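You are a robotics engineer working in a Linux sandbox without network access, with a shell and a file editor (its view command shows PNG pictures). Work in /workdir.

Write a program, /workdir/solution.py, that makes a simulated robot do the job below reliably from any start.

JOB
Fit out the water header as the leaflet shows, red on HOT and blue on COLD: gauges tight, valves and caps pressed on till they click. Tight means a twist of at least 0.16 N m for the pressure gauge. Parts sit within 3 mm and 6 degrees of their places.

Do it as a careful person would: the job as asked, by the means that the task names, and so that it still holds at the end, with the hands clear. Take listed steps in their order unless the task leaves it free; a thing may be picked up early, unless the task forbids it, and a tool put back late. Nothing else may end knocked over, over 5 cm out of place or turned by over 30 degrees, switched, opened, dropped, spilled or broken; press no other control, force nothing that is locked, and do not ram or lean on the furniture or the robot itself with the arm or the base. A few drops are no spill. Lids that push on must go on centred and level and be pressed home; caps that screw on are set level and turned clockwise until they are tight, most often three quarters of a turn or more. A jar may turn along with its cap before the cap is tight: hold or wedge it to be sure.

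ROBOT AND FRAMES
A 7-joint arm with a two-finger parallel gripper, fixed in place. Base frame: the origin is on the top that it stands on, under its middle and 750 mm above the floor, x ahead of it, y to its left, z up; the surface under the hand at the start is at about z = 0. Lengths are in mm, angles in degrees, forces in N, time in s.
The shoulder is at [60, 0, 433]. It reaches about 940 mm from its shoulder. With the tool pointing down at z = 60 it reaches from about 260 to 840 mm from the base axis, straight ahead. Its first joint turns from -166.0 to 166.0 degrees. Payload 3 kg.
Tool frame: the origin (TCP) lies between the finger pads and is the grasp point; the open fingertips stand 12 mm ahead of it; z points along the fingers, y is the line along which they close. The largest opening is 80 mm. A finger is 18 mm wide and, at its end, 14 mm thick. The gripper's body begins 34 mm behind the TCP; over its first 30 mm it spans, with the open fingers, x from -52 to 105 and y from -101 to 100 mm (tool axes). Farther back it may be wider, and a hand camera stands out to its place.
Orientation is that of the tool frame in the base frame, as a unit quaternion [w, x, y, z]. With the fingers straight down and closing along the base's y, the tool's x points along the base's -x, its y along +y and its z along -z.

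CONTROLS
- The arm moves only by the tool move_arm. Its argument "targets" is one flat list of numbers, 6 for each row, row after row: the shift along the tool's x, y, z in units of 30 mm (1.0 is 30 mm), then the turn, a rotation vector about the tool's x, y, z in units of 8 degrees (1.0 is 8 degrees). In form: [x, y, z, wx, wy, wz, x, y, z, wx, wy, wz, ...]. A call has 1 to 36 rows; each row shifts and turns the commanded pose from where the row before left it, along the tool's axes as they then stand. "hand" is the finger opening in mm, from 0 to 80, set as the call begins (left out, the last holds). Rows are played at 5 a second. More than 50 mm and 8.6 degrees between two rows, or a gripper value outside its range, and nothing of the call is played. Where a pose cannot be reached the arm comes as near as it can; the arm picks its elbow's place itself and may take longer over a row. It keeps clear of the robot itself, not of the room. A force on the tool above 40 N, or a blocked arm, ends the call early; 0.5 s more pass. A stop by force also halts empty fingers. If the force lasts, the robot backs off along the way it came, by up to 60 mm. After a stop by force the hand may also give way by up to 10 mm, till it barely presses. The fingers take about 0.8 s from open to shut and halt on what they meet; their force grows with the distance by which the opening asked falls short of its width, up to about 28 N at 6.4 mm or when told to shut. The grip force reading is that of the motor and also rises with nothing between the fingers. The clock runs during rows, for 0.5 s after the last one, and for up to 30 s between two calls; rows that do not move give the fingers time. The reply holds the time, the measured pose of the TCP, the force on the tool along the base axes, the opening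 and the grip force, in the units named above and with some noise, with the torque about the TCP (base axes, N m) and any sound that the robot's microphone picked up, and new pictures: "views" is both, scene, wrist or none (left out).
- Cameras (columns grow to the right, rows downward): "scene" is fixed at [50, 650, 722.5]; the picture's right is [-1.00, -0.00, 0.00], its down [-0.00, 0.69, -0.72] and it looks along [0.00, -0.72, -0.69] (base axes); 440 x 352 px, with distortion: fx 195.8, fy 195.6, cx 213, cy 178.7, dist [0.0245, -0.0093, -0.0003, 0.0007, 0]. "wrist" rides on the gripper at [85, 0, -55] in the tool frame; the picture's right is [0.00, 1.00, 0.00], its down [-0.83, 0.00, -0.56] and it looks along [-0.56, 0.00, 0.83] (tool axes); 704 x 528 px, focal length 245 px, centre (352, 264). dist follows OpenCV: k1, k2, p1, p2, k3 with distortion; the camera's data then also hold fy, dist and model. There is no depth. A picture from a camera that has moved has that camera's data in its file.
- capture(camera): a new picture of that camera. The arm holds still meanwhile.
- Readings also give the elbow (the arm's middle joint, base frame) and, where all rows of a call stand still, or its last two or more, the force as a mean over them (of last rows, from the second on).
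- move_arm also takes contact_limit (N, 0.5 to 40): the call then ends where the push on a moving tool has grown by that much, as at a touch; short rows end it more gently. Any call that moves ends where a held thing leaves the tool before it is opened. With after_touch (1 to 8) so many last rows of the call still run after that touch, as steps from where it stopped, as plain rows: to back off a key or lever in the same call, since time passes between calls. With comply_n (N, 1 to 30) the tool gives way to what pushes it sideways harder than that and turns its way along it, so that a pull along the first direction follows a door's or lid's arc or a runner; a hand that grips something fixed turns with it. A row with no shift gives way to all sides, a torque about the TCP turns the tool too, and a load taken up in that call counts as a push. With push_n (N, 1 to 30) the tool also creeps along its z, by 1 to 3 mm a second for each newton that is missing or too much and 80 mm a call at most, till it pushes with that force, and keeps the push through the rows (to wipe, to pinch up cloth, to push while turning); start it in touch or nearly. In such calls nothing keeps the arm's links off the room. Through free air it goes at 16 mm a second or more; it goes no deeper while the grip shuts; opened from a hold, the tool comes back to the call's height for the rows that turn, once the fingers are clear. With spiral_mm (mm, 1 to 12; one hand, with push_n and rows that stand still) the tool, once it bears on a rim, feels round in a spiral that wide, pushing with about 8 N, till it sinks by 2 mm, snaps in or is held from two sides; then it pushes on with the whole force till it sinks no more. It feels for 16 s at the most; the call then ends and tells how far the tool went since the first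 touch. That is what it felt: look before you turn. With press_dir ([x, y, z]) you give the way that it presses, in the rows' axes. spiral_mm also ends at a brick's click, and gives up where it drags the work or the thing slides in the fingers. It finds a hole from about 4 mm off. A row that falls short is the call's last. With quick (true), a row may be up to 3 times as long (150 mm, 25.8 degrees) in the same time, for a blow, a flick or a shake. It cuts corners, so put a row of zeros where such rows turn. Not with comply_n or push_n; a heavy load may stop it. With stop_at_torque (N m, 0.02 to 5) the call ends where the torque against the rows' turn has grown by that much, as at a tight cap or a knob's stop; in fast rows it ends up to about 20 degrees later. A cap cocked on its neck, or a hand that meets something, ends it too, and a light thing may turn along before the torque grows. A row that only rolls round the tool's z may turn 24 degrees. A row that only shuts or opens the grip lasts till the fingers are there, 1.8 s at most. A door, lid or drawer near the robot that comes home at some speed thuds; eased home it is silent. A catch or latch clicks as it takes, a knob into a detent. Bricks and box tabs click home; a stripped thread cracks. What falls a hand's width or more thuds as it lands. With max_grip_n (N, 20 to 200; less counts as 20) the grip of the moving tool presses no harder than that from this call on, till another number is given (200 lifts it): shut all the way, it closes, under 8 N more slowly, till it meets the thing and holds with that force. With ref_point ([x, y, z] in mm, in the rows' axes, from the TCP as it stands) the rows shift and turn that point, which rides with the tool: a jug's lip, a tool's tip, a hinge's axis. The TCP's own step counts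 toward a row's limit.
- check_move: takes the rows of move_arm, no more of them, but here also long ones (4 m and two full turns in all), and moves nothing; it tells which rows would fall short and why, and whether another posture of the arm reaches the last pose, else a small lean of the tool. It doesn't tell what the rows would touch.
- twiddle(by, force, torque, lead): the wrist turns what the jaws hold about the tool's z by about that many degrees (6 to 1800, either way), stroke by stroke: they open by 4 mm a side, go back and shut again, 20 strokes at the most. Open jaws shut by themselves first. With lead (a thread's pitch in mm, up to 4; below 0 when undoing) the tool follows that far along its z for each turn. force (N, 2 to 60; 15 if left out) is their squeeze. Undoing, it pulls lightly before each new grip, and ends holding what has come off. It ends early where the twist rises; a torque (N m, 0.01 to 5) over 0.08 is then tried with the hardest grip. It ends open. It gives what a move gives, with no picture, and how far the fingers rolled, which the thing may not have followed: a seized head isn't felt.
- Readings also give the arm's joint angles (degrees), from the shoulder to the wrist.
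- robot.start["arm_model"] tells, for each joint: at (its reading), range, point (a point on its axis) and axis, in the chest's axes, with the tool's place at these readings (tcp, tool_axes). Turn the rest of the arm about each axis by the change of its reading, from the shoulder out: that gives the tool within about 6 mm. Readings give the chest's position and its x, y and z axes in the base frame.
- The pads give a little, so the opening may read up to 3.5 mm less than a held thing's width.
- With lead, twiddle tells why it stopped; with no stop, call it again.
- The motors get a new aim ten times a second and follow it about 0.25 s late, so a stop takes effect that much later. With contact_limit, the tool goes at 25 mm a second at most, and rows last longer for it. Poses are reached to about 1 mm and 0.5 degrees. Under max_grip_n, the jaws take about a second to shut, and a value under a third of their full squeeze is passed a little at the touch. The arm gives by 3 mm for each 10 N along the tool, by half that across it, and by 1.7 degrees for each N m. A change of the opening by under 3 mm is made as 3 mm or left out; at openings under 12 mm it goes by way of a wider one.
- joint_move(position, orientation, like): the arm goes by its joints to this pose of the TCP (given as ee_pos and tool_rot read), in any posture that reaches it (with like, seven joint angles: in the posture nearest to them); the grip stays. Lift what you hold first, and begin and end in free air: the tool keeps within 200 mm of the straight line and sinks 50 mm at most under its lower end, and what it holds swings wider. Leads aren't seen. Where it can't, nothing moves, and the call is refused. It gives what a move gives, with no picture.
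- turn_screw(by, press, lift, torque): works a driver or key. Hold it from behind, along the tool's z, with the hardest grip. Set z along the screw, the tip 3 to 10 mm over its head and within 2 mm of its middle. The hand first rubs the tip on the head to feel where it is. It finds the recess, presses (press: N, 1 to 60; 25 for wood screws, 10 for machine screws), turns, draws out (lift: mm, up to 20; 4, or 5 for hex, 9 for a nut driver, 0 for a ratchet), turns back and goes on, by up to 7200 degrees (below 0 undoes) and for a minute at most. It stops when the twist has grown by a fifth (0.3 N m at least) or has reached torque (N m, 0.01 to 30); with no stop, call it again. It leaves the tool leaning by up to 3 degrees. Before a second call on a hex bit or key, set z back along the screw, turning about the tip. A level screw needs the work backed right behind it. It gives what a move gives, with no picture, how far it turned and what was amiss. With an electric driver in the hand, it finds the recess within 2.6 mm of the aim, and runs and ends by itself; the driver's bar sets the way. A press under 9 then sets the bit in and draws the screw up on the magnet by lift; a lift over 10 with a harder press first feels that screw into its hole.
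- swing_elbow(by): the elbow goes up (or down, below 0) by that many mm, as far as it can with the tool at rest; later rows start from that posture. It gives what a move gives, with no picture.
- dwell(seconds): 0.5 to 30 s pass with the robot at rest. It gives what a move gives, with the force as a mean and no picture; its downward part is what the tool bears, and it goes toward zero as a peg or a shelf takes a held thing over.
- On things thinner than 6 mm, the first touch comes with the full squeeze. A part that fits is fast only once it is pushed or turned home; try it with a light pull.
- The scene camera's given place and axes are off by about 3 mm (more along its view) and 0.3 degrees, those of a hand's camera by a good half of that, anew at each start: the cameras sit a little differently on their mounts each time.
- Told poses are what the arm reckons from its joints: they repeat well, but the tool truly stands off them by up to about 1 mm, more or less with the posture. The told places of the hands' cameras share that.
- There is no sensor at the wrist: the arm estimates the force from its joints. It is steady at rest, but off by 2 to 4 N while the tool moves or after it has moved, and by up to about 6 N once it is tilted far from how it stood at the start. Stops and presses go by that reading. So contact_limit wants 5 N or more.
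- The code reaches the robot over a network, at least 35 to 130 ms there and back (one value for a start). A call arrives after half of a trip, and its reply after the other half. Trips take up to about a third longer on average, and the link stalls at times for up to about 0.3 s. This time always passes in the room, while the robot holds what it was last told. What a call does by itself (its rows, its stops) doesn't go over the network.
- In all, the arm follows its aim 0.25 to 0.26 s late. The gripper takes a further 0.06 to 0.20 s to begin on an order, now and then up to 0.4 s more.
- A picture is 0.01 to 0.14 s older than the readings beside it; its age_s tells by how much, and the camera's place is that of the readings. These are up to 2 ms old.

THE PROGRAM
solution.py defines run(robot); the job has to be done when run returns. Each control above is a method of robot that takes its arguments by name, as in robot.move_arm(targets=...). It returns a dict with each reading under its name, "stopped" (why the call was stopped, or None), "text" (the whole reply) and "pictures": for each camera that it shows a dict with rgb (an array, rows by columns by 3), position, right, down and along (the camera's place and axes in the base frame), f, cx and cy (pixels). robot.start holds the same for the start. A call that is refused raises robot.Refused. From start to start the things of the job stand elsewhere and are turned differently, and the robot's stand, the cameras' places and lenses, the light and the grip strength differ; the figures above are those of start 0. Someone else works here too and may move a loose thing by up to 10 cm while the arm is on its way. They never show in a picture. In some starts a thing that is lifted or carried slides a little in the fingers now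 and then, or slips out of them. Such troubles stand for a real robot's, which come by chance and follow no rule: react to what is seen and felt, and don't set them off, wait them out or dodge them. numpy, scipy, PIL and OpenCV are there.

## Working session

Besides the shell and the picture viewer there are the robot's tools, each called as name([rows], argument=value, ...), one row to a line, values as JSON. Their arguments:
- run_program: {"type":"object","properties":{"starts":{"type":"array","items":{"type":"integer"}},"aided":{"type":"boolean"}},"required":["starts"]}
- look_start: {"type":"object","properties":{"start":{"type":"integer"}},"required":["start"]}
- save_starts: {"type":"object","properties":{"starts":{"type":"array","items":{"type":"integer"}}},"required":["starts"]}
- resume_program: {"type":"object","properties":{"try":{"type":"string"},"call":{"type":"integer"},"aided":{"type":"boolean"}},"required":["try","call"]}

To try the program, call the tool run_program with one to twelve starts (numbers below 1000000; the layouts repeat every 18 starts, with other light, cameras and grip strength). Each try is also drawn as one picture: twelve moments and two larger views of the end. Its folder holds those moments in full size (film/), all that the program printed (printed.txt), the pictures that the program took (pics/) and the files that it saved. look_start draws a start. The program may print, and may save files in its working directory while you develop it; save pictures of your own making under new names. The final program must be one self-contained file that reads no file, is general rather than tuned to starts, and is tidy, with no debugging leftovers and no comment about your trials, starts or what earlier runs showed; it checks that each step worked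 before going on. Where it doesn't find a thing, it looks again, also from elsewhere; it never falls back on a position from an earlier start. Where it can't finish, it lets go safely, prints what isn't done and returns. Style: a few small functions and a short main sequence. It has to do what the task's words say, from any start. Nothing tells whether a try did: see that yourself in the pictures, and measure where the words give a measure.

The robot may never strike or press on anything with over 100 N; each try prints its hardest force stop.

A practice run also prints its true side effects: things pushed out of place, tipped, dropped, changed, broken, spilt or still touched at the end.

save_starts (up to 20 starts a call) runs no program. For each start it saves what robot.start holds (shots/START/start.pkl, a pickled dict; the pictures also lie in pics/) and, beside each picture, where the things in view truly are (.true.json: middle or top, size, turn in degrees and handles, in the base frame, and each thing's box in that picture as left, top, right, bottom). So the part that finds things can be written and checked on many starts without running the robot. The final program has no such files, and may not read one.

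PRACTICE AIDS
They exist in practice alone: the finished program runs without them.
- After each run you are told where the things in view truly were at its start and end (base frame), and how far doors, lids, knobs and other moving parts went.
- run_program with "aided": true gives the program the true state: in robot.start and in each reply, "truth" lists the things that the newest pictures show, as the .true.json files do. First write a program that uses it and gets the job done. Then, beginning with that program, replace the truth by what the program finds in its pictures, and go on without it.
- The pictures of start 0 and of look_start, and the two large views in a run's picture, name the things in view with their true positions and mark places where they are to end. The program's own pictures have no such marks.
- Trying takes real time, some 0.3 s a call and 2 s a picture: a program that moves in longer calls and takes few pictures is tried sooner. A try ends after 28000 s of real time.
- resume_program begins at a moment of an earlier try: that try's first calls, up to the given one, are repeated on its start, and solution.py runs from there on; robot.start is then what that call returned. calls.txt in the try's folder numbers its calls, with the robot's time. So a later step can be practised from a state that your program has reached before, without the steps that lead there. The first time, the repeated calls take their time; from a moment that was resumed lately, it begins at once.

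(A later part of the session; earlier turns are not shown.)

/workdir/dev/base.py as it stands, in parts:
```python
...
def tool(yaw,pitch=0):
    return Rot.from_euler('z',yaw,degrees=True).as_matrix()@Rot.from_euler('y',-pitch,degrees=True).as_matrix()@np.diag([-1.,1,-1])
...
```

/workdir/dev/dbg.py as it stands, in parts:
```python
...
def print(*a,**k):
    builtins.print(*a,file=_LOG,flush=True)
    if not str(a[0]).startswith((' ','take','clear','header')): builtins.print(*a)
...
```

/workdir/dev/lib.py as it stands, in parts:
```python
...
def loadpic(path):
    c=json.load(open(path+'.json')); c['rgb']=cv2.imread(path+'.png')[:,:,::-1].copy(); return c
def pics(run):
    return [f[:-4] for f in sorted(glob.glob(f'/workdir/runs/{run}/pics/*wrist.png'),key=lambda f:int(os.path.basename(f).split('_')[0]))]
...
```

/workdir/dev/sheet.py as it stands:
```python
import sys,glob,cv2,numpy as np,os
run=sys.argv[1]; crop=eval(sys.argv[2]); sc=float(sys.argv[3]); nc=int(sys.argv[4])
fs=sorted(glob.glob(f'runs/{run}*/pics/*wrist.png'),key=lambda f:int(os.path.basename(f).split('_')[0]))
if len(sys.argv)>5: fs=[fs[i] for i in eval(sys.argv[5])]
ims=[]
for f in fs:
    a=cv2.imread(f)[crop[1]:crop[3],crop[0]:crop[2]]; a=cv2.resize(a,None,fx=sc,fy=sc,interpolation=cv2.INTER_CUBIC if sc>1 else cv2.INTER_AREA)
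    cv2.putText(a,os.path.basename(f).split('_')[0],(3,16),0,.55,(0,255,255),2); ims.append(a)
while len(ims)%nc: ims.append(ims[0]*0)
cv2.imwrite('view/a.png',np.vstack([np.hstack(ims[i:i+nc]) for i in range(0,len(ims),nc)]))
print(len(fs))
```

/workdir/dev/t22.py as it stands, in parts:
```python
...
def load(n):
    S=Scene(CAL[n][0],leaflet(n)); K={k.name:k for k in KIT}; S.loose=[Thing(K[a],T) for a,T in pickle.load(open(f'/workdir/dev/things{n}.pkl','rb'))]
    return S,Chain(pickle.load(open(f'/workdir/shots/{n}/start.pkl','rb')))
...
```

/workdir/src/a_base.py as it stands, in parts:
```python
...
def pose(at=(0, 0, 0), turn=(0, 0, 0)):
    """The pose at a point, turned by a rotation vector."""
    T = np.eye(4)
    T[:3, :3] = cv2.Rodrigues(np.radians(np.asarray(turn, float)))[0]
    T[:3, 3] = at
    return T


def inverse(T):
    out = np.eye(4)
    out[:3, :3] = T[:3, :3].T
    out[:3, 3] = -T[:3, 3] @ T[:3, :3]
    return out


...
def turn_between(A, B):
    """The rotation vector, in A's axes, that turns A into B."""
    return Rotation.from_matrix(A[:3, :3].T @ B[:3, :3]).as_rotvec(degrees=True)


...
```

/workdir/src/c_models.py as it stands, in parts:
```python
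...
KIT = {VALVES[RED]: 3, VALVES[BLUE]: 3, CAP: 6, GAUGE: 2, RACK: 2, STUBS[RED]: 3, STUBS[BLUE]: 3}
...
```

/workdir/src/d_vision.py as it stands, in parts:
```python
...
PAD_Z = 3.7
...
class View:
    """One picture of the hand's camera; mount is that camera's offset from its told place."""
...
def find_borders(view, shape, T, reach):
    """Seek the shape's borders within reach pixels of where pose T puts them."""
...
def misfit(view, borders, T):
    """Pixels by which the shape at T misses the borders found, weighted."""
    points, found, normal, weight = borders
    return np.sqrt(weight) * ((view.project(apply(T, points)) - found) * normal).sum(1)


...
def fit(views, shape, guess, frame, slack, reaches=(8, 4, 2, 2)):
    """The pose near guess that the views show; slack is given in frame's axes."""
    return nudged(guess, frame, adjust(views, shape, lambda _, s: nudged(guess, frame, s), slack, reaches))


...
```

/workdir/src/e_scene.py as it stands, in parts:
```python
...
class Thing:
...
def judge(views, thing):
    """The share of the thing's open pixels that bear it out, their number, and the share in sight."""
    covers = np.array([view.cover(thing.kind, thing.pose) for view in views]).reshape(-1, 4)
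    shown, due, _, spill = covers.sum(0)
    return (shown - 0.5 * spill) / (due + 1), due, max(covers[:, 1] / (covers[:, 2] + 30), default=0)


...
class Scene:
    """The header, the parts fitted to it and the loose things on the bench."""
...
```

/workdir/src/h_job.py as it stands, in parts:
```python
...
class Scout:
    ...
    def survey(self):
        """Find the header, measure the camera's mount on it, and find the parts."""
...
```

```bash
cd /workdir; grep -v '^ #' runs/019_start1/log.txt | cut -c1-200
```

```text
header [452.75 169.14] -44.93107241191371 missing {}
take gauge on HOT [-414.78 -115.24   19.38] 0 [ 28. 185.   0.   0.   0.  18.] 0.0 True
   held [-0.13 -0.03 32.46] -> [ 0.22  0.2  32.31] [ 0.02 -0.08  1.18] [    0.41 11573.       0.92]
   site [-0.3  -0.04  0.33]
   foot 68.49488336187086 mouth 68.0 seat 56.0
   held [ 0.22  0.2  32.31] -> [ 0.24  0.21 32.26] [0.02 0.04 1.07] [    0.41 11612.       0.92]
   site [-0.1  -0.23  0.27]
   foot 61.039829401057126 mouth 68.0 seat 56.0
   screwed 57.23986634661973 True
   on seat 0.64 0.87
   seen gauge on HOT [ 0.01 -0.29  0.84] [-0.21  0.04 -1.57]
take gauge on COLD [359.19  71.62  19.44] 0 [28. 14.  0.  0.  0. 18.] 0.0 True
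   held [ 0.29 -0.03 32.95] -> [ 0.67  0.31 32.77] [ 0.04  0.32 -0.24] [    0.52 11585.       0.93]
   site [-0.14  0.22  0.39]
   foot 60.92328242819204 mouth 68.0 seat 56.0
   screwed 56.61937546055321 True
   on seat 0.79 0.93
   seen gauge on COLD [-0.1   0.    0.66] [0.26 0.27 1.72]
take red valve on HOT outlet 1 [  -0.01 -150.4    13.93] 90 [ 48. -73. -30.   0.   0.  18.] 8.9 False
   held [40.24  0.   30.47] -> [40.82  0.64 30.57] [ 0.76 -0.22 -0.29] [    0.91 10418.       0.88]
take red valve on HOT outlet 1 [ 355.19 -444.31   28.5 ] 0 [ 48. 246.   0.   0.   0.  18.] 0.0 True
   held [-0.15 -0.6  53.21] -> [ 0.93 -0.09 53.1 ] [-0.12 -0.47  1.48] [   0.92 6644.      0.92]
   site [-0.06  0.23  0.28]
   foot 66.09875347380613 mouth 72.5 seat 56.5
   pressed 56.29676010596587 snap 12.0
   on seat 0.87 0.89
   seen red valve on HOT outlet 1 [ 0.07  0.03 -0.05] [-0.23 -0.19 -0.88]
take red valve on HOT outlet 2 [-245.85   23.25   14.6 ] 90 [  5. 109.   0.   0.   0.  18.] 10.9 False
   held [-5.41 -0.    7.3 ] -> [-4.71 -0.11  7.16] [ 2.08 -2.38  0.13] [    0.86 12756.       0.92]
   held [-4.71 -0.11  7.16] -> [-4.72 -0.09  7.16] [0.04 0.05 0.11] [    0.85 12759.       0.92]
take red valve on HOT outlet 2 [-444.95 -185.6    13.98] 92 [ 48.  -3. -45.   0.   0.  18.] 8.0 False
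   held [32.98  0.   39.64] -> [32.92  0.01 39.67] [0.19 0.11 0.1 ] [   0.93 9656.      0.87]
take red valve on HOT outlet 2 [-444.86 -184.2    28.5 ] 0 [ 48. 109.   0.   0.   0.  18.] 0.0 True
   held [-0.1  -0.15 52.64] -> [-0.27  0.2  52.32] [-0.13 -0.1  -1.03] [   0.91 6346.      0.89]
   site [-0.07  0.39  0.35]
   foot 66.1829155319652 mouth 72.5 seat 56.5
   pressed 56.18515633604686 snap 14.3
   on seat 0.9 0.86
   seen red valve on HOT outlet 2 [ 0.24 -0.11 -0.44] [-0.05 -0.01 -0.04]
take red valve on HOT outlet 3 [-337.29   73.99   14.27] 89 [  5. 108.  15.   0.   0.  18.] 12.4 False
   held [4.48 0.   4.58] -> [4.72 0.23 4.48] [ 1.   -0.72  0.29] [   0.39 4603.      0.85]
take red valve on HOT outlet 3 [-444.92 -104.09   13.7 ] 91 [ 48. 164. -45.   0.   0.  18.] 8.0 False
   held [32.95  0.   39.79] -> [33.45  0.02 39.44] [0.58 0.29 0.05] [   0.94 9734.      0.87]
take red valve on HOT outlet 3 [-444.77 -104.95   28.5 ] 0 [48. 80.  0.  0.  0. 18.] 0.0 True
   held [ 0.86 -0.14 53.48] -> [ 0.83  0.24 53.2 ] [-0.13  0.08  0.22] [   0.89 6309.      0.89]
   site [0.11 0.04 0.32]
   foot 69.90122962508147 mouth 72.5 seat 56.5
   pressed 56.29786234909102 snap 13.5
   on seat 0.91 0.88
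   seen red valve on HOT outlet 3 [ 0.25  0.02 -0.17] [-0.2   0.01 -0.88]
take blue valve on COLD outlet 1 [ 513.78 -114.64   14.56] 91 [ 48.  98. -30.   0.   0.  18.] 8.9 False
   held [40.99  0.   29.54] -> [41.64  0.12 30.11] [-0.    0.11  0.06] [    0.92 10602.       0.89]
take blue valve on COLD outlet 1 [ 355.42 -445.22   28.5 ] 0 [ 48. 305.   0.   0.   0.  18.] 0.3 True
   held [-0.35 -0.28 52.44] -> [ 0.25  0.05 52.34] [-0.14 -0.13  0.15] [   0.92 6672.      0.92]
   site [-0.18  0.35  0.37]
   foot 67.76417952139937 mouth 72.5 seat 56.5
   pressed 56.36326978496771 snap 14.2
   on seat 0.89 0.91
   seen blue valve on COLD outlet 1 [ 0.26 -0.03  0.19] [-0.02 -0.07 -0.41]
take blue valve on COLD outlet 2 [  62.35 -234.41   14.1 ] 90 [ 48. 115.  30.   0.   0.  18.] 10.4 False
   held [-41.57   0.    29.68] -> [-40.02   0.46  30.4 ] [-0.96 -0.02  0.24] [   0.58 3213.      0.75]
take blue valve on COLD outlet 2 [ 356.86 -443.95   28.5 ] 0 [ 48. 259.   0.   0.   0.  18.] 0.0 True
   held [-0.47 -0.32 52.11] -> [ 0.55  0.34 51.77] [-0.36  0.15  0.24] [   0.93 6669.      0.91]
   site [-0.28  0.1   0.18]
   foot 66.03633969609434 mouth 72.5 seat 56.5
   pressed 56.03495442574796 snap 13.2
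   on seat 0.9 0.9
   seen blue valve on COLD outlet 2 [ 0.32 -0.16  0.19] [0.04 0.03 0.21]
take blue valve on COLD outlet 3 [ 293.52 -302.05   14.52] 90 [52. -1.  0.  0.  0. 18.] 10.6 False
   held [50.78  0.    8.26] -> [51.91  0.4   8.05] [ 0.48 -0.06 -0.06] [    0.92 12356.       0.93]
take blue valve on COLD outlet 3 [ 313.57 -365.5    13.7 ] 90 [ 48.  -1. -45.   0.   0.  18.] 8.0 False
   held [32.18  0.   39.5 ] -> [33.82  0.8  40.12] [ 0.83 -0.29 -0.42] [   0.91 9735.      0.87]
take blue valve on COLD outlet 3 [ 314.26 -365.07   28.5 ] 0 [ 48. 259.   0.   0.   0.  18.] 0.0 True
   held [-0.47 -0.19 52.6 ] -> [ 0.4  -0.09 52.86] [ 0.09 -0.24 -0.44] [   0.89 6331.      0.89]
   site [ 0.01  0.13 -0.04]
   foot 66.03991981006226 mouth 72.5 seat 56.5
   pressed 56.14088199341947 snap 12.4
   on seat 0.9 0.91
   seen blue valve on COLD outlet 3 [ 0.33 -0.14  1.18] [-0.22 -0.19 -0.83]
take red stub on HOT outlet 1 [-232.22  -72.9    40.  ] 0 [69. 88.  0.  0.  0. 18.] 0.8 True
   held [ 0.55 -0.01 73.68] -> [ 1.14  0.29 73.18] [-0.19  0.12  1.79] [   0.86 4205.      0.9 ]
   site [0.17 0.31 0.37]
   foot 96.11457449837913 mouth 113.5 seat 94.5
   pressed 89.51787810299814  14.5
   on seat 0.87 0.67
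   seen red stub on HOT outlet 1 [ 0.   -0.24 -1.75] [ 0.2  -0.08 12.14]
take red stub on HOT outlet 2 [-187.45  -94.12   40.01] 0 [69. 30.  0.  0.  0. 18.] 2.0 True
   held [-0.6   0.04 74.29] -> [-0.16  0.66 73.8 ] [0.24 0.17 0.51] [   0.86 4149.      0.9 ]
   site [0.12 0.21 0.15]
   foot 108.49407118469198 mouth 113.5 seat 94.5
   pressed 89.39590314460919  14.5
   on seat 0.83 0.67
   seen red stub on HOT outlet 2 [-0.04 -0.23 -2.54] [ 0.21 -0.06 14.64]
take red stub on HOT outlet 3 [-141.2  -115.16   40.01] 0 [69. 48.  0.  0.  0. 18.] 3.3 True
red stub on HOT outlet 3: a move fell short
   on seat -0.0 0.69
take red stub on HOT outlet 3 [-141.2  -115.16   40.01] 0 [69. 48.  0.  0.  0. 18.] 3.3 True
red stub on HOT outlet 3: a move fell short
red stub on HOT outlet 3: a move fell short
red stub on HOT outlet 3: a move fell short
red stub on HOT outlet 3: a move fell short
red stub on HOT outlet 3: a move fell short
red stub on HOT outlet 3: a move fell short
red stub on HOT outlet 3: a move fell short
Stopped: red stub on HOT outlet 3 could not be fitted. Not done: red stub on HOT outlet 3, blue stub on COLD outlet 1, blue stub on COLD outlet 2, blue stub on COLD outlet 3, cap on HOT outlet 1, cap 
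```

```bash
cd /workdir; grep -n -A200 'take red stub on HOT outlet 2' runs/019_start1/log.txt | cut -c1-330 | sed -n '1,8p;26,62p'; python3 - <<'EOF'
import pickle,numpy as np
h,m,g,l,f=pickle.load(open('/workdir/runs/019_start1/survey.pkl','rb'))
for n,T in l: print(n,T[:3,3].round(1),np.degrees(np.arctan2(T[1,0],T[0,0])).round())
EOF
```

```text
415:take red stub on HOT outlet 2 [-187.45  -94.12   40.01] 0 [69. 30.  0.  0.  0. 18.] 2.0 True
416- #329 move_arm {'hand': 34.0} t 746.8 p [-186.7  -94.4  187.5] F [0.6, -0.7, 3.0] gap 33.9 j [ 41  -4  11 172   4  12  17]  
417- #330 move_arm {} t 748.0 p [-187.1  -95.4  138.3] F [-1.1, 1.1, 1.7] gap 33.9 j [ 45  10   1 170 -14   0  30]  
418- #331 picture 59
419- #332 move_arm {} t 749.2 p [-185.   -90.8  122.8] F [-1.3, 0.4, 3.0] gap 33.9 j [ 48  15  -2 168 -14  -2  30]  
420- #333 move_arm {'contact_limit': 8} t 752.2 p [-184.5  -90.6   74.3] F [-1.4, 0.0, 2.5] gap 33.9 j [ 52  28  -5 164 -12 -12  30]  
421- #334 move_arm {'hand': 0.0} t 753.4 p [-184.5  -90.6   74.3] F [-1.3, -0.1, 2.5] gap 15.2 j [ 52  28  -5 164 -12 -12  30]  
422- #335 move_arm {} t 755.0 p [-184.7  -91.8  104. ] F [0.1, 0.9, 2.6] gap 15.2 j [ 50  20  -4 167 -13  -6  30]  
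440-   pressed 89.39590314460919  14.5
441- #350 move_arm {} t 774.6 p [  0.3  41.9 163.4] F [1.9, 4.1, 2.4] gap 15.2 j [ 21  18   4 143  -3  18 -11]  
442- #351 move_arm {'hand': 34.0} t 776.0 p [ -0.1  41.7 162.9] F [-0.9, 3.0, 1.9] gap 33.9 j [ 22  18   3 143  -4  18 -10]  
443- #352 move_arm {} t 777.6 p [ -0.5  41.4 208.1] F [-1.4, 0.7, 1.1] gap 33.9 j [ 21  11   4 144  -3  25 -11]  
444- #353 picture 61
445-   on seat 0.83 0.67
446-   seen red stub on HOT outlet 2 [-0.04 -0.23 -2.54] [ 0.21 -0.06 14.64]
447-take red stub on HOT outlet 3 [-141.2  -115.16   40.01] 0 [69. 48.  0.  0.  0. 18.] 3.3 True
448- #354 move_arm {'hand': 34.0} t 781.3 p [-141.1 -115.4  312.1] F [-0.4, 1.1, 1.7] gap 33.9 j [ 31 -40  14 174  12  46 -15]  
449- #355 move_arm {} t 783.6 p [-141.8 -115.5  166.8] F [-1.1, 2.1, 1.7] gap 33.9 j [-46  -4  99 174  37   7 -31]  {'out of reach, approached as far as the arm can': 'row 4 (row 4: joint 4 at its end (1 is at the shoulder); short by 29.0 mm and 0.0 degrees)'}
450-red stub on HOT outlet 3: a move fell short
451- #356 move_arm {} t 785.4 p [-142.4 -115.9  226.8] F [0.2, -1.3, 1.3] gap 33.9 j [ -4 -31  63 173  54  35 -41]  
452- #357 move_arm {'hand': 34.0} t 788.5 p [ 74.6  41.8 225.1] F [-1.7, 0.8, 1.7] gap 33.9 j [-102  -24  122  136   36   36  -54]  
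453- #358 picture 62
454-   on seat -0.0 0.69
455-take red stub on HOT outlet 3 [-141.2  -115.16   40.01] 0 [69. 48.  0.  0.  0. 18.] 3.3 True
456- #359 move_arm {'hand': 34.0} t 797.9 p [-140.4 -115.3  138. ] F [-0.3, -0.2, 2.0] gap 33.9 j [  3  12  20 167 -70   5  45]  
457- #360 picture 63
458- #361 move_arm {} t 799.1 p [-140.6 -111.5  122.9] F [-2.1, 0.6, 3.5] gap 33.9 j [  7  17  16 163 -81   5  55]  
459- #362 move_arm {'contact_limit': 8} t 802.1 p [-140.4 -111.5   73.2] F [1.7, 0.8, 2.8] gap 33.9 j [   8   31   15  153 -108    8   81]  
460- #363 move_arm {'hand': 0.0} t 803.3 p [-140.4 -111.4   73.2] F [1.7, 0.5, 2.8] gap 15.2 j [   8   31   15  153 -108    8   81]  
461- #364 move_arm {} t 804.9 p [-140.4 -111.1  102.8] F [0.0, 0.0, 1.7] gap 15.2 j [  9  23  13 158 -95   5  68]  
462- #365 move_arm {} t 807.8 p [-140.6 -112.   213.9] F [-1.5, 0.9, 1.7] gap 15.2 j [ 106   24  -77  151 -132  -33  119]  {'out of reach, approached as far as the arm can': 'row 4 (row 4: joint 6, 7 at its end (1 is at the shoulder); short by 38.0 mm and 0.0 degrees)'}
463- #366 move_arm {} t 808.6 p [-140.1 -112.5  215.9] F [-1.6, 0.7, 2.4] gap 15.2 j [ 107   24  -78  151 -132  -33  120]  {'out of reach, approached as far as the arm can': 'row 1 (row 1: joint 6, 7 at its end (1 is at the shoulder); short by 33.0 mm and 0.0 degrees)'}
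464-red stub on HOT outlet 3: a move fell short
465- #367 move_arm {} t 809.4 p [-139.4 -113.7  218.4] F [-1.5, 1.1, 2.5] gap 15.2 j [ 108   23  -79  151 -133  -32  120]  {'out of reach, approached as far as the arm can': 'row 1 (row 1: joint 6, 7 at its end (1 is at the shoulder); short by 27.0 mm and 0.0 degrees)'}
466- #368 move_arm {'hand': 34.0} t 811.4 p [-147.1 -106.4  215.3] F [-2.5, 1.8, 2.0] gap 34.3 j [ 109   24  -81  153 -125  -33  119]  {'out of reach, approached as far as the arm can': 'row 6 (row 6: joint 6, 7 at its end (1 is at the shoulder); short by 7.0 mm and 4.0 degrees)', 'heard': 'thud'}
467- #369 move_arm {'hand': 34.0} t 812.4 p [-152.7 -107.2  212.1] F [-1.0, -0.2, 1.7] gap 34.3 j [ 109   25  -81  154 -121  -33  119]  {'out of reach, approached as far as the arm can': 'row 2 (row 2: joint 6, 7 at its end (1 is at the shoulder); short by 7.0 mm and 4.0 degrees)'}
468- #370 move_arm {'hand': 34.0} t 814.0 p [-161.4 -121.1  203.9] F [0.1, 1.7, 1.0] gap 34.3 j [ 110   24  -85  162 -108  -32  118]  {'out of reach, approached as far as the arm can': "row 5 (row 5: the arm would meet the robot's body; short by 4.0 mm and 4.0 degrees)"}
469- #371 move_arm {} t 814.8 p [-160.8 -121.9  207. ] F [-1.1, 1.7, 1.3] gap 34.3 j [ 112   24  -86  162 -109  -33  119]  {'out of reach, approached as far as the arm can': 'row 1 (row 1: joint 6, 7 at its end (1 is at the shoulder); short by 36.0 mm and 0.0 degrees)'}
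470-red stub on HOT outlet 3: a move fell short
471- #372 move_arm {} t 815.6 p [-160.6 -122.   209. ] F [-0.5, 1.0, 1.8] gap 34.3 j [ 112   23  -87  162 -109  -33  119]  {'out of reach, approached as far as the arm can': 'row 1 (row 1: joint 6, 7 at its end (1 is at the shoulder); short by 28.0 mm and 0.0 degrees)'}
472- #373 move_arm {'hand': 34.0} t 817.0 p [-161.  -120.3  208.7] F [-0.3, 0.6, 2.1] gap 34.3 j [ 112   23  -87  162 -108  -32  119]  {'out of reach, approached as far as the arm can': "row 4 (row 4: the arm would meet the robot's body; short by 4.0 mm and 3.0 degrees)"}
473- #374 move_arm {'hand': 34.0} t 817.9 p [-161.  -120.3  208.8] F [-0.8, 0.5, 2.1] gap 34.3 j [ 112   23  -87  162 -108  -32  119]  {'out of reach, approached as far as the arm can': "row 1 (row 1: the arm would meet the robot's body; short by 6.0 mm and 4.0 degrees)"}
474- #375 move_arm {'hand': 34.0} t 818.6 p [-161.  -120.3  208.8] F [-0.7, 0.5, 2.1] gap 34.3 j [ 112   23  -87  162 -108  -32  119]  {'out of reach, approached as far as the arm can': "row 1 (row 1: the arm would meet the robot's body; short by 3.0 mm and 4.0 degrees)"}
475- #376 move_arm {} t 819.4 p [-161.  -120.3  208.8] F [-0.6, 0.7, 2.0] gap 34.3 j [ 112   23  -87  162 -108  -32  119]  {'out of reach, approached as far as the arm can': 'row 1 (row 1: joint 6, 7 at its end (1 is at the shoulder); short by 37.0 mm and 0.0 degrees)'}
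476-red stub on HOT outlet 3: a move fell short
red valve [338.3  89.9  14. ] 17.0
red valve [285.7 386.1  14.6] 19.0
red valve [275.2 432.7  13.6] -162.0
blue valve [319.5 -14.9  14.1] 25.0
blue valve [ 418.7 -251.6   14.6] 89.0
blue valve [ 739.3 -303.1   15.2] -172.0
cap [300.  112.4  -0. ] 3.0
cap [ 350.4 -116.2    0. ] 7.0
cap [376.8 327.6   0. ] 5.0
cap [ 548.  -232.7   -0. ] -6.0
cap [148.3 310.8  -0. ] 8.0
cap [ 543.3 -396.8   -0. ] -1.0
gauge [757.6 -33.8   0. ] -1.0
gauge [ 77.7 380.5  -0. ] 5.0
rack [254.3 234.4   0. ] 110.0
rack [ 6.622e+02 -1.196e+02  2.000e-01] 166.0
red stub [271.5 187.3   0. ] -12.0
red stub [236.9 281.5   0. ] -2.0
red stub [253.6 234.9   0. ] 0.0
blue stub [ 613.6 -107.4    0. ] 1.0
blue stub [ 662.4 -119.5    0. ] 1.0
blue stub [ 711.  -131.5    0. ] 0.0
```

View /workdir/runs/019_start1/film.png

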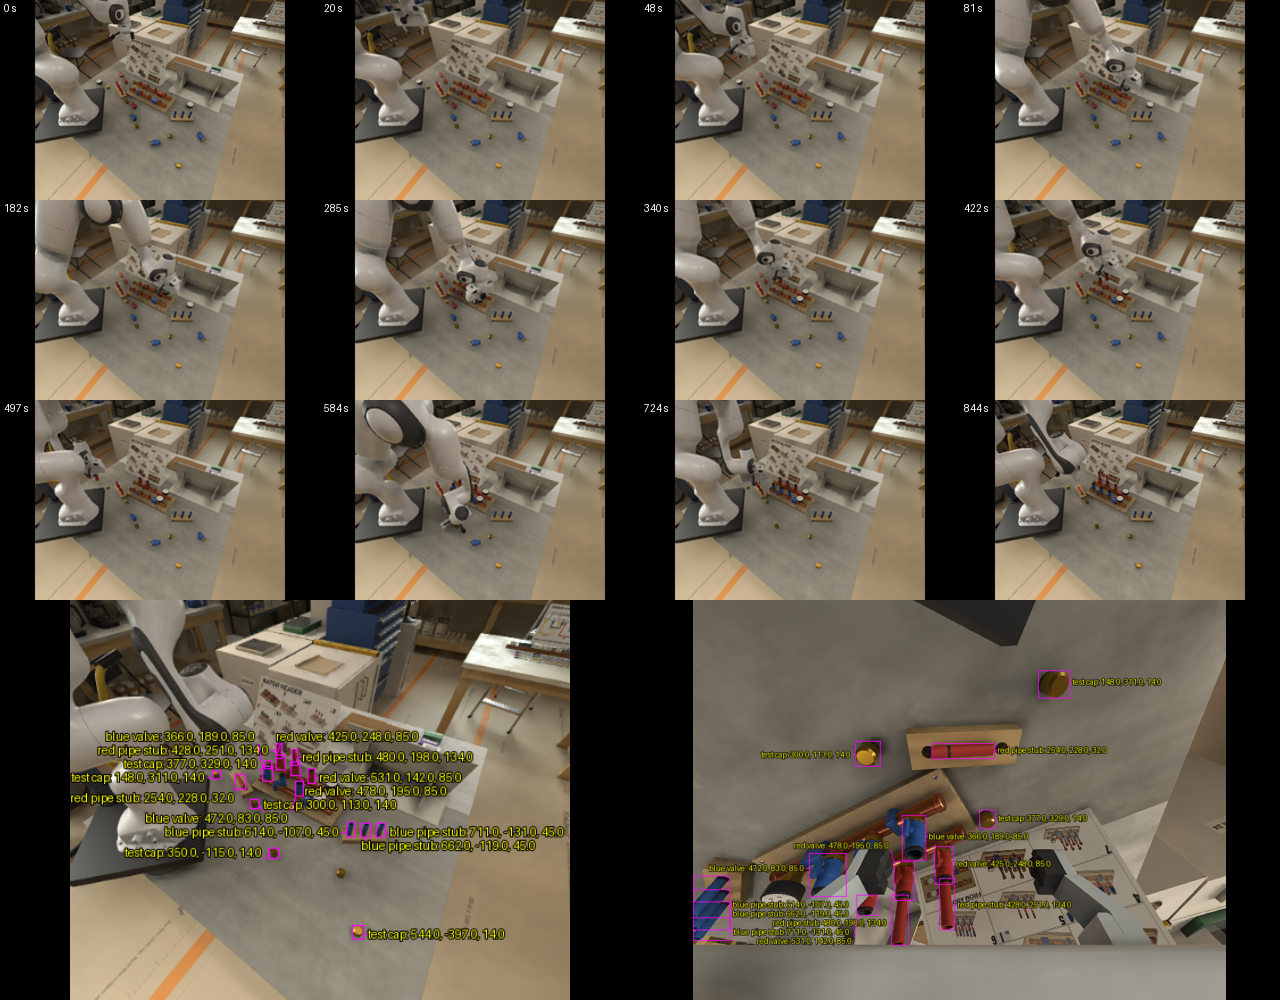

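```bash
cd /workdir; python3 - <<'EOF'
import pickle,numpy as np
P=pickle.load(open('/workdir/runs/019_start1/pics.pkl','rb'))
for i in (56,57,58,59,60,61,62):
    t=P[i]['truth']; t=t['things'] if isinstance(t,dict) else t
    print(i,P[i]['n'],[ {k:v for k,v in x.items() if k not in('box','name')} for x in t if 'red pipe' in x['name'] and x['centre'][2]>100])
print(t[0]); print({x['name'] for p in P for x in p['truth']})
S=pickle.load(open('/workdir/shots/1/start.pkl','rb')); print(S['arm_model']['range'])
EOF
sed -n 423,440p runs/019_start1/log.txt | cut -c1-200; sed -n 25,50p runs/019_start1/log.txt | cut -c1-260;  python3 dev/sheet.py 019_start1 '(202,100,502,480)' 1.5 4 '(56,57,58,60,61,62,13,14)'
```

```text
56 318 [{'centre': [427.0, 251.0, 175.0], 'size': [16.0, 16.0, 80.0], 'yaw': -115.0, 'tilt': 0, 'foot_top_z': [135.0, 215.0]}]
57 328 [{'centre': [428.0, 251.0, 134.0], 'size': [16.0, 16.0, 80.0], 'yaw': -116.0, 'tilt': 1, 'foot_top_z': [94.0, 174.0]}]
58 331 [{'centre': [428.0, 251.0, 134.0], 'size': [16.0, 16.0, 80.0], 'yaw': -116.0, 'tilt': 1, 'foot_top_z': [94.0, 174.0]}]
59 339 [{'centre': [478.0, 197.0, 175.0], 'size': [16.0, 16.0, 80.0], 'yaw': -61.0, 'tilt': 0, 'foot_top_z': [134.0, 215.0]}, {'centre': [428.0, 251.0, 134.0], 'size': [16.0, 16.0, 80.0], 'yaw': -116.0, 'tilt': 1, 'foot_top_z': [94.0, 174.0]}]
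60 353 [{'centre': [480.0, 198.0, 134.0], 'size': [16.0, 16.0, 80.0], 'yaw': -63.0, 'tilt': 1, 'foot_top_z': [94.0, 174.0]}, {'centre': [428.0, 251.0, 134.0], 'size': [16.0, 16.0, 80.0], 'yaw': -116.0, 'tilt': 1, 'foot_top_z': [94.0, 174.0]}]
61 358 [{'centre': [480.0, 198.0, 134.0], 'size': [16.0, 16.0, 80.0], 'yaw': -63.0, 'tilt': 1, 'foot_top_z': [94.0, 174.0]}, {'centre': [428.0, 251.0, 134.0], 'size': [16.0, 16.0, 80.0], 'yaw': -116.0, 'tilt': 1, 'foot_top_z': [94.0, 174.0]}]
62 360 [{'centre': [480.0, 198.0, 134.0], 'size': [16.0, 16.0, 80.0], 'yaw': -63.0, 'tilt': 1, 'foot_top_z': [94.0, 174.0]}, {'centre': [428.0, 251.0, 134.0], 'size': [16.0, 16.0, 80.0], 'yaw': -116.0, 'tilt': 1, 'foot_top_z': [94.0, 174.0]}]
{'name': 'red pipe stub', 'centre': [272.0, 187.0, 45.0], 'size': [16.0, 16.0, 80.0], 'yaw': -70.0, 'tilt': 0, 'foot_top_z': [5.0, 85.0]}
{'blue pipe stub', 'test cap', 'blue valve', 'red valve', 'red pipe stub'}
[[-164.0, 164.0], [-99.0, 99.0], [-164.0, 164.0], [6.0, 174.0], [-164.0, 164.0], [-33.0, 179.0], [-209.0, 119.0]]
 #336 move_arm {} t 758.5 p [ -0.8  40.9 253.4] F [0.0, 0.9, 3.0] gap 15.2 j [ 21   4   4 144  -1  32 -13]  
 #337 move_arm {} t 759.5 p [ -1.2  40.7 218. ] F [1.3, 0.5, 3.9] gap 15.2 j [ 21   9   4 144  -2  26 -12]  
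 #338 move_arm {} t 760.5 p [ -1.   40.8 203.8] F [0.8, 0.8, 3.1] gap 15.2 j [ 21  12   4 144  -2  24 -12]  
 #339 picture 60
   held [-0.6   0.04 74.29] -> [-0.16  0.66 73.8 ] [0.24 0.17 0.51] [   0.86 4149.      0.9 ]
   site [0.12 0.21 0.15]
 #340 move_arm {} t 761.7 p [ -1.1  41.1 192.6] F [0.0, -0.6, 3.4] gap 15.2 j [ 22  13   3 144  -3  22 -11]  
 #341 move_arm {'contact_limit': 7} t 764.1 p [ -0.5  42.  182.3] F [-0.3, 0.8, 2.8] gap 15.2 j [ 22  15   3 144  -4  21 -11] stopped in row 9: the force on the tool changed by as much as was asked; t
   foot 108.49407118469198 mouth 113.5 seat 94.5
 #342 move_arm {} t 765.3 p [ -0.4  42.4 182.2] F [-1.2, 0.4, 9.1] gap 15.2 j [ 22  15   3 144  -4  21 -11]  
 #343 move_arm {} t 766.5 p [ -0.2  42.6 176.6] F [1.4, 3.4, 2.2] gap 15.2 j [ 22  16   3 144  -4  20 -11]  
 #344 move_arm {} t 767.6 p [ -0.1  41.8 174.1] F [1.5, 4.2, 2.4] gap 15.2 j [ 21  16   3 144  -4  19 -11]  
 #345 move_arm {} t 768.8 p [  0.2  41.9 170.9] F [1.7, 4.1, 2.6] gap 15.2 j [ 21  17   3 144  -4  19 -11]  
 #346 move_arm {} t 770.0 p [  0.1  41.9 168.2] F [0.6, 4.2, 2.6] gap 15.2 j [ 21  17   3 144  -4  18 -11]  
 #347 move_arm {} t 771.2 p [  0.2  41.9 164.8] F [0.4, 4.5, 2.9] gap 15.2 j [ 22  18   3 143  -4  18 -11]  
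 #348 move_arm {} t 772.4 p [  0.4  42.  163.4] F [-0.9, 3.7, 8.2] gap 15.2 j [ 21  18   3 143  -4  18 -11]  
 #349 move_arm {} t 773.6 p [  0.3  42.4 163.2] F [-1.2, 3.1, 14.5] gap 15.2 j [ 22  18   3 143  -4  18 -10]  
   pressed 89.39590314460919  14.5
take gauge on HOT [-414.78 -115.24   19.38] 0 [ 28. 185.   0.   0.   0.  18.] 0.0 True
 #24 move_arm {'hand': 68.0} t 68.4 p [-415.3 -115.    97. ] F [0.6, 1.8, 1.8] gap 67.9 j [ 83  24   1 154 -18   2 -84]  
 #25 picture 12
 #26 move_arm {} t 69.6 p [-414.9 -114.5   81.8] F [-1.2, 1.2, 0.8] gap 67.9 j [ 84  28  -1 153 -18  -1 -84]  
 #27 move_arm {'contact_limit': 8} t 72.6 p [-414.7 -114.8   32.5] F [-1.0, -0.4, 2.2] gap 67.9 j [ 87  38  -4 148 -19  -7 -83]  
 #28 move_arm {'hand': 0.0} t 74.2 p [-414.7 -114.8   32.7] F [-0.6, -0.2, 1.9] gap 48.8 j [ 88  38  -4 149 -18  -8 -83]  
 #29 move_arm {} t 75.8 p [-414.4 -114.8   62.4] F [-0.5, -0.9, 0.4] gap 48.8 j [ 86  32  -2 151 -19  -3 -83]  
 #30 move_arm {} t 81.3 p [164.3  43.1 130.8] F [-0.6, 0.6, 0.4] gap 48.8 j [ 29  33 -18 126  25  24 -53]  
 #31 move_arm {} t 82.3 p [164.5  43.2 116.7] F [-1.2, 0.0, 0.8] gap 48.8 j [ 28  35 -16 125  26  23 -54]  
 #32 picture 13
   held [-0.13 -0.03 32.46] -> [ 0.22  0.2  32.31] [ 0.02 -0.08  1.18] [    0.41 11573.       0.92]
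   site [-0.3  -0.04  0.33]
 #33 move_arm {} t 83.5 p [164.7  43.2 105.5] F [0.0, 0.3, 1.9] gap 48.8 j [ 27  36 -15 124  26  22 -55]  
 #34 move_arm {'contact_limit': 7} t 85.1 p [164.4  43.4 100.8] F [-1.2, 1.1, 3.3] gap 48.8 j [ 26  37 -15 124  26  22 -55] stopped in row 5: the force on the tool changed by as much as was asked; the commanded pos 
   foot 68.49488336187086 mouth 68.0 seat 56.0
 #35 move_arm {} t 86.7 p [165.4  41.9 130.2] F [-0.7, 0.6, 1.2] gap 48.8 j [ 28  33 -17 126  24  24 -52]  
 #36 move_arm {} t 87.7 p [165.8  41.9 115.9] F [-1.7, 0.4, 0.4] gap 48.8 j [ 27  35 -16 125  25  23 -53]  
 #37 picture 14
   held [ 0.22  0.2  32.31] -> [ 0.24  0.21 32.26] [0.02 0.04 1.07] [    0.41 11612.       0.92]
   site [-0.1  -0.23  0.27]
 #38 move_arm {} t 88.9 p [165.6  42.  105.3] F [-0.7, 0.3, 0.5] gap 48.8 j [ 27  36 -15 124  26  21 -53]  
 #39 move_arm {'contact_limit': 7} t 91.1 p [164.7  41.7  93.3] F [-0.9, 0.0, 3.1] gap 48.8 j [ 26  38 -14 124  26  20 -54] stopped in row 8: the force on the tool changed by as much as was asked; the commanded pos 
   foot 61.039829401057126 mouth 68.0 seat 56.0
 #40 twiddle {'by': 720, 'force': 15, 'lead': 1.5, 'torque': 0.25} t 134.7 p [164.4  42.4  90.4] F [-0.6, 1.3, 1.0] gap 73.3 j [ 43  44 -30 121  48  27 113]  {'fingers rolled': '720.0', 'strokes': '5'}
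 #41 twiddle {'by': 720, 'force': 15, 'lead': 1.5, 'torque': 0.25} t 181.9 p [164.9  42.1  89.5] F [-1.3, -1.0, -0.2] gap 73.3 j [  4  37   3 125  -6  17 -26] the twist at the wrist rose to the torque asked for {'fingers rolled': '354.0', 'strokes': '5'}
   screwed 57.23986634661973 True
8
```

View /workdir/view/a.png

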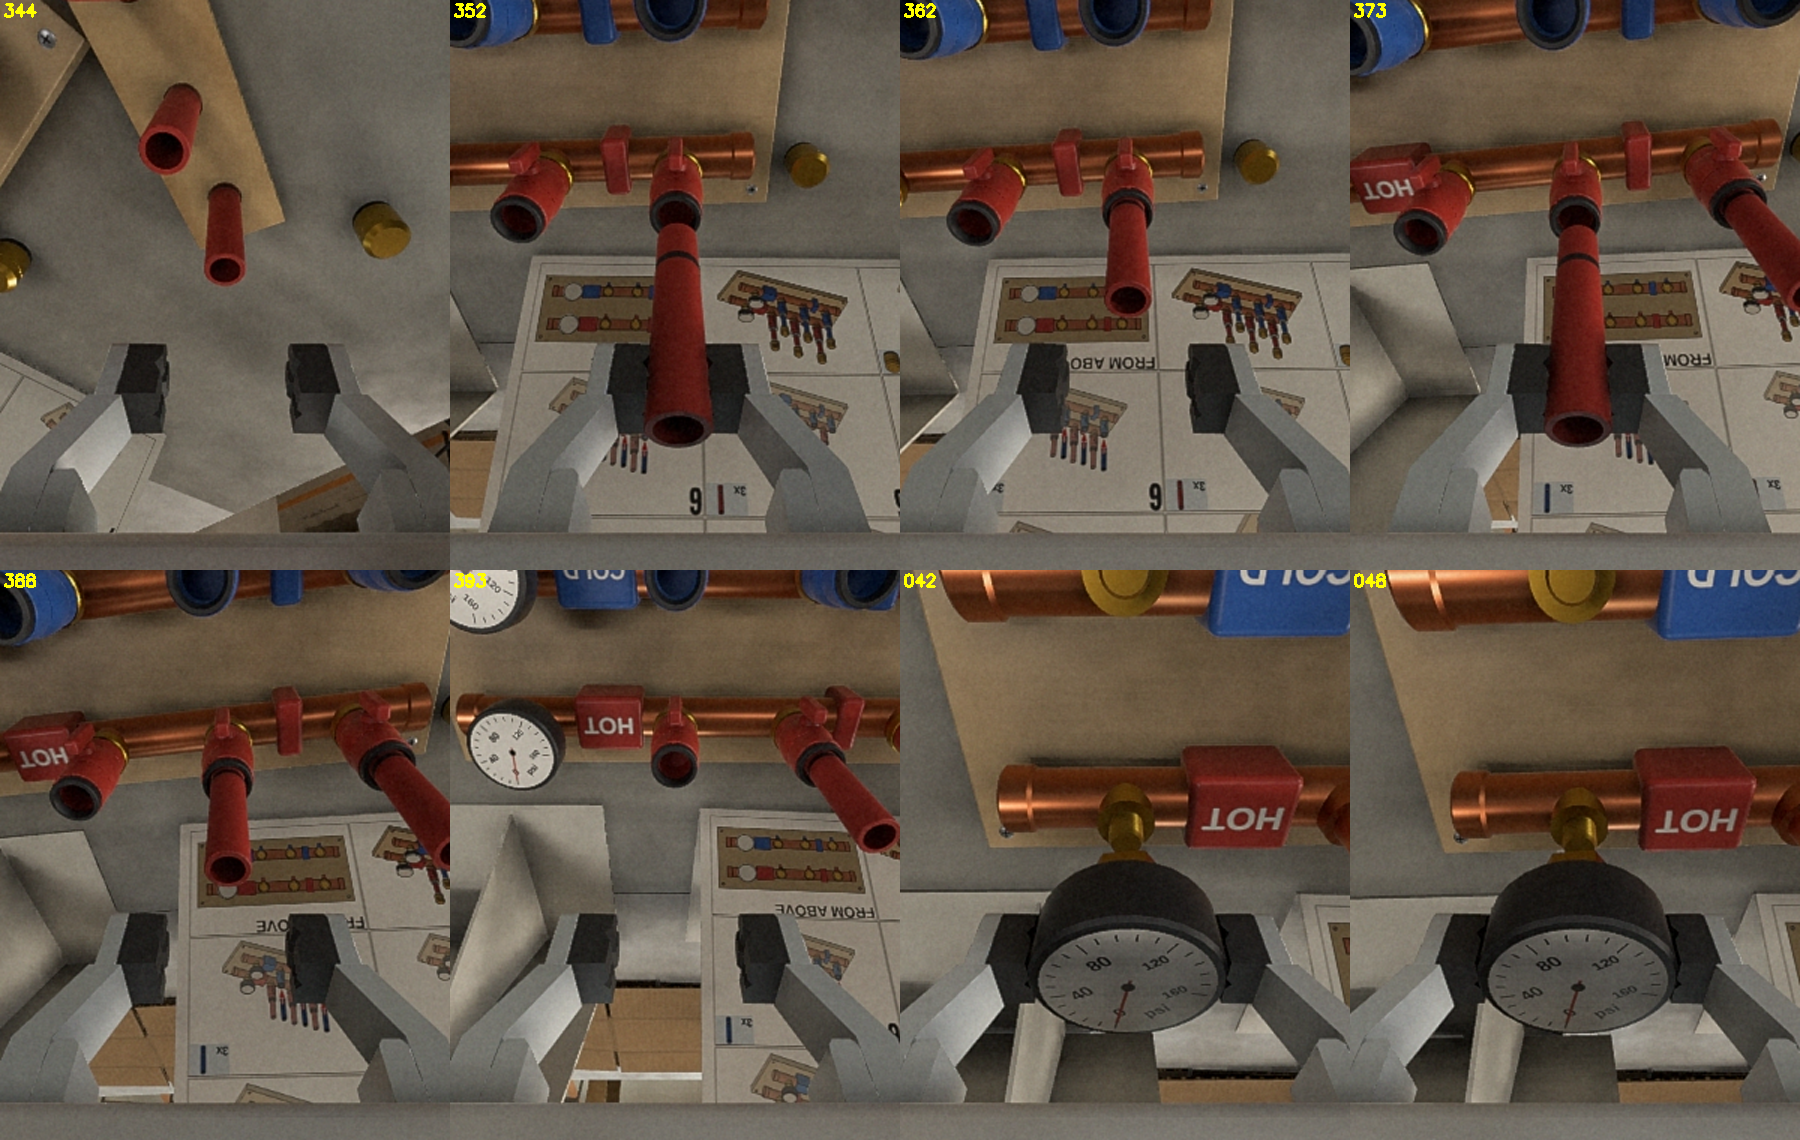

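```bash
cd /workdir; cat >> dev/lib.py <<'EOF'
KINDS={k.name:k for k in KIT}
def runlog(run):
    P=pickle.load(open(f'/workdir/runs/{run}/pics.pkl','rb')); F=pics(run)[1:]
    for p,f in zip(P,F): p['file']=f
    return P
def viewof(p): return View(loadpic(p['file']),p['gap'],p['grey'],p['mount'])
def sceneof(p,run):
    S=Scene(p['header'],np.eye(4)); S.furniture=pickle.load(open(f'/workdir/runs/{run}/survey.pkl','rb'))[4]
    S.loose=[Thing(KINDS[a],T) for a,T in p['loose']]; S.fitted=[Thing(KINDS[a],T) for a,T in p['fitted']]
    if p['held']: S.held=Thing(KINDS[p['held'][0]],p['held'][3])
    return S
def truth_near(p,kind,c):
    t=[x for x in p['truth'] or [] if all(w in x['name'] for w in kind.name.split())]
    return min(t,key=lambda x:np.linalg.norm(np.array(x['centre'])-c),default=None)
EOF
cat > dev/t30.py <<'EOF'
exec(open('/workdir/dev/lib.py').read())
run=sys.argv[1]
def quality(view,shape,T):
    b=find_borders(view,shape,T,4); m=misfit(view,b,T)/np.sqrt(b[3]+1e-9)
    return (b[3]*(abs(m)<1)).sum()/max(len(m),1)
for i,p in enumerate(runlog(run)):
    if not p['held']: continue
    v=viewof(p); kind=KINDS[p['held'][0]]; held=p['held'][1]; pads=v.tool@pose(Z*PAD_Z); out=f'{i} {kind.name:10} {held[:3,3]}'
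    for slack in ((1,.3,.5,.3,1,3),(5,.3,5,.3,5,3)):
        T=fit([v],kind.shape,v.tool@held,pads,slack,(10,5,3,2,2))
        d=inverse(pads)@T@inverse(v.tool@held)@pads
        out+=f' | {d[:3,3]} {turn_between(np.eye(4),d).round(1)} q{quality(v,kind.shape,T):.2f} s{judge([v],Thing(kind,T))[0]:.2f}'
    print(out)
EOF
OMP_NUM_THREADS=1 python3 dev/t30.py 019_start1
```

```text
12 gauge      [-0.13 -0.03 32.46] | [ 0.32  0.24 -0.16] [ 0.   0.1 -1.5] q0.82 s0.41 | [ 0.34  0.23 -0.18] [ 0.   0.1 -1.5] q0.82 s0.41
13 gauge      [ 0.22  0.2  32.31] | [ 0.04  0.02 -0.05] [-0.  -0.  -1.3] q0.82 s0.41 | [ 0.04  0.03 -0.06] [-0.  -0.  -1.3] q0.81 s0.41
16 gauge      [ 0.29 -0.03 32.95] | [ 0.22  0.27 -0.16] [-0.2  0.3  0.2] q0.79 s0.52 | [ 0.27  0.26 -0.2 ] [-0.1  0.3  0.3] q0.80 s0.52
19 red valve  [40.24  0.   30.47] | [0.29 0.23 0.53] [0.  0.6 0.6] q0.84 s0.91 | [0.27 0.23 0.59] [0.  1.  0.6] q0.84 s0.91
21 red valve  [-0.15 -0.6  53.21] | [ 0.73  0.28 -0.12] [-0.3  0.4 -1.5] q0.79 s0.92 | [ 0.84  0.28 -0.21] [-0.3  0.4 -1.6] q0.76 s0.92
24 red valve  [-5.41 -0.    7.3 ] | [ 0.74  0.18 -0.06] [ 0.1 -0.8  3.1] q0.85 s0.86 | [ 0.75  0.17 -0.08] [ 0.1 -0.8  3.1] q0.85 s0.86
25 red valve  [-4.71 -0.11  7.16] | [-0.01  0.03  0.  ] [ 0.1 -0.  -0. ] q0.87 s0.85 | [-0.01  0.03  0.  ] [ 0.1 -0.  -0. ] q0.87 s0.85
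27 red valve  [32.98  0.   39.64] | [-0.18  0.02  0.16] [-0.1  0.2 -0.1] q0.92 s0.93 | [-0.41  0.01  0.36] [-0.1  0.7 -0.1] q0.92 s0.93
29 red valve  [-0.1  -0.15 52.64] | [-0.27  0.24 -0.31] [-0.1  0.1  1.1] q0.71 s0.91 | [-0.18  0.24 -0.39] [-0.1  0.1  1.1] q0.69 s0.91
32 red valve  [4.48 0.   4.58] | [ 0.23  0.14 -0.06] [-0.   0.6  1.1] q0.53 s0.39 | [-2.62  0.14  3.14] [ 0.  -2.   1.2] q0.59 s0.38
34 red valve  [32.95  0.   39.79] | [0.09 0.04 0.04] [-0.   0.7 -0.1] q0.90 s0.93 | [-0.11  0.03  0.22] [-0.   1.2 -0. ] q0.92 s0.94
36 red valve  [ 0.86 -0.14 53.48] | [ 0.03  0.27 -0.28] [-0.1 -0.1 -0.2] q0.66 s0.89 | [ 0.21  0.26 -0.43] [-0.1 -0.2  0.1] q0.65 s0.89
39 blue valve [40.99  0.   29.54] | [0.63 0.22 0.61] [ 0.   0.  -0.2] q0.69 s0.92 | [0.59 0.21 0.66] [-0.   0.1 -0.1] q0.69 s0.92
41 blue valve [-0.35 -0.28 52.44] | [ 0.52  0.19 -0.1 ] [-0.2  0.1 -0.1] q0.84 s0.92 | [ 0.67  0.19 -0.23] [-0.2  0.  -0.2] q0.84 s0.92
44 blue valve [-41.57   0.    29.68] | [1.14 0.12 0.09] [ 0.   0.8 -0.4] q0.81 s0.58 | [ 1.74  0.15 -0.37] [ 0.   1.3 -0.1] q0.85 s0.57
46 blue valve [-0.47 -0.32 52.11] | [ 1.18  0.37 -0.32] [-0.3 -0.2 -0.2] q0.78 s0.93 | [ 1.65  0.38 -0.7 ] [-0.3 -0.5 -0.3] q0.76 s0.93
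49 blue valve [50.78  0.    8.26] | [1.09 0.16 0.15] [0.1 0.4 0.3] q0.90 s0.92 | [1.11 0.16 0.14] [0.1 0.4 0.3] q0.91 s0.92
51 blue valve [32.18  0.   39.5 ] | [1.25 0.32 0.97] [-0.1  0.7  0.7] q0.82 s0.91 | [0.75 0.27 1.51] [-0.1  2.   0.8] q0.81 s0.91
53 blue valve [-0.47 -0.19 52.6 ] | [0.69 0.18 0.22] [0.1 0.2 0.4] q0.63 s0.89 | [-0.43  0.14  1.32] [0.1 1.  0.2] q0.70 s0.90
56 red stub   [ 0.55 -0.01 73.68] | [ 0.74  0.19 -0.27] [-0.1 -0.  -1.9] q0.76 s0.86 | [ 3.65  0.23 -5.45] [-0.1 -0.4  0.1] q0.89 s0.85
59 red stub   [-0.6   0.04 74.29] | [ 0.71  0.25 -0.27] [-0.3 -0.1 -0.9] q0.75 s0.86 | [ 4.24  0.31 -5.64] [-0.3 -1.  -0.5] q0.90 s0.87
```

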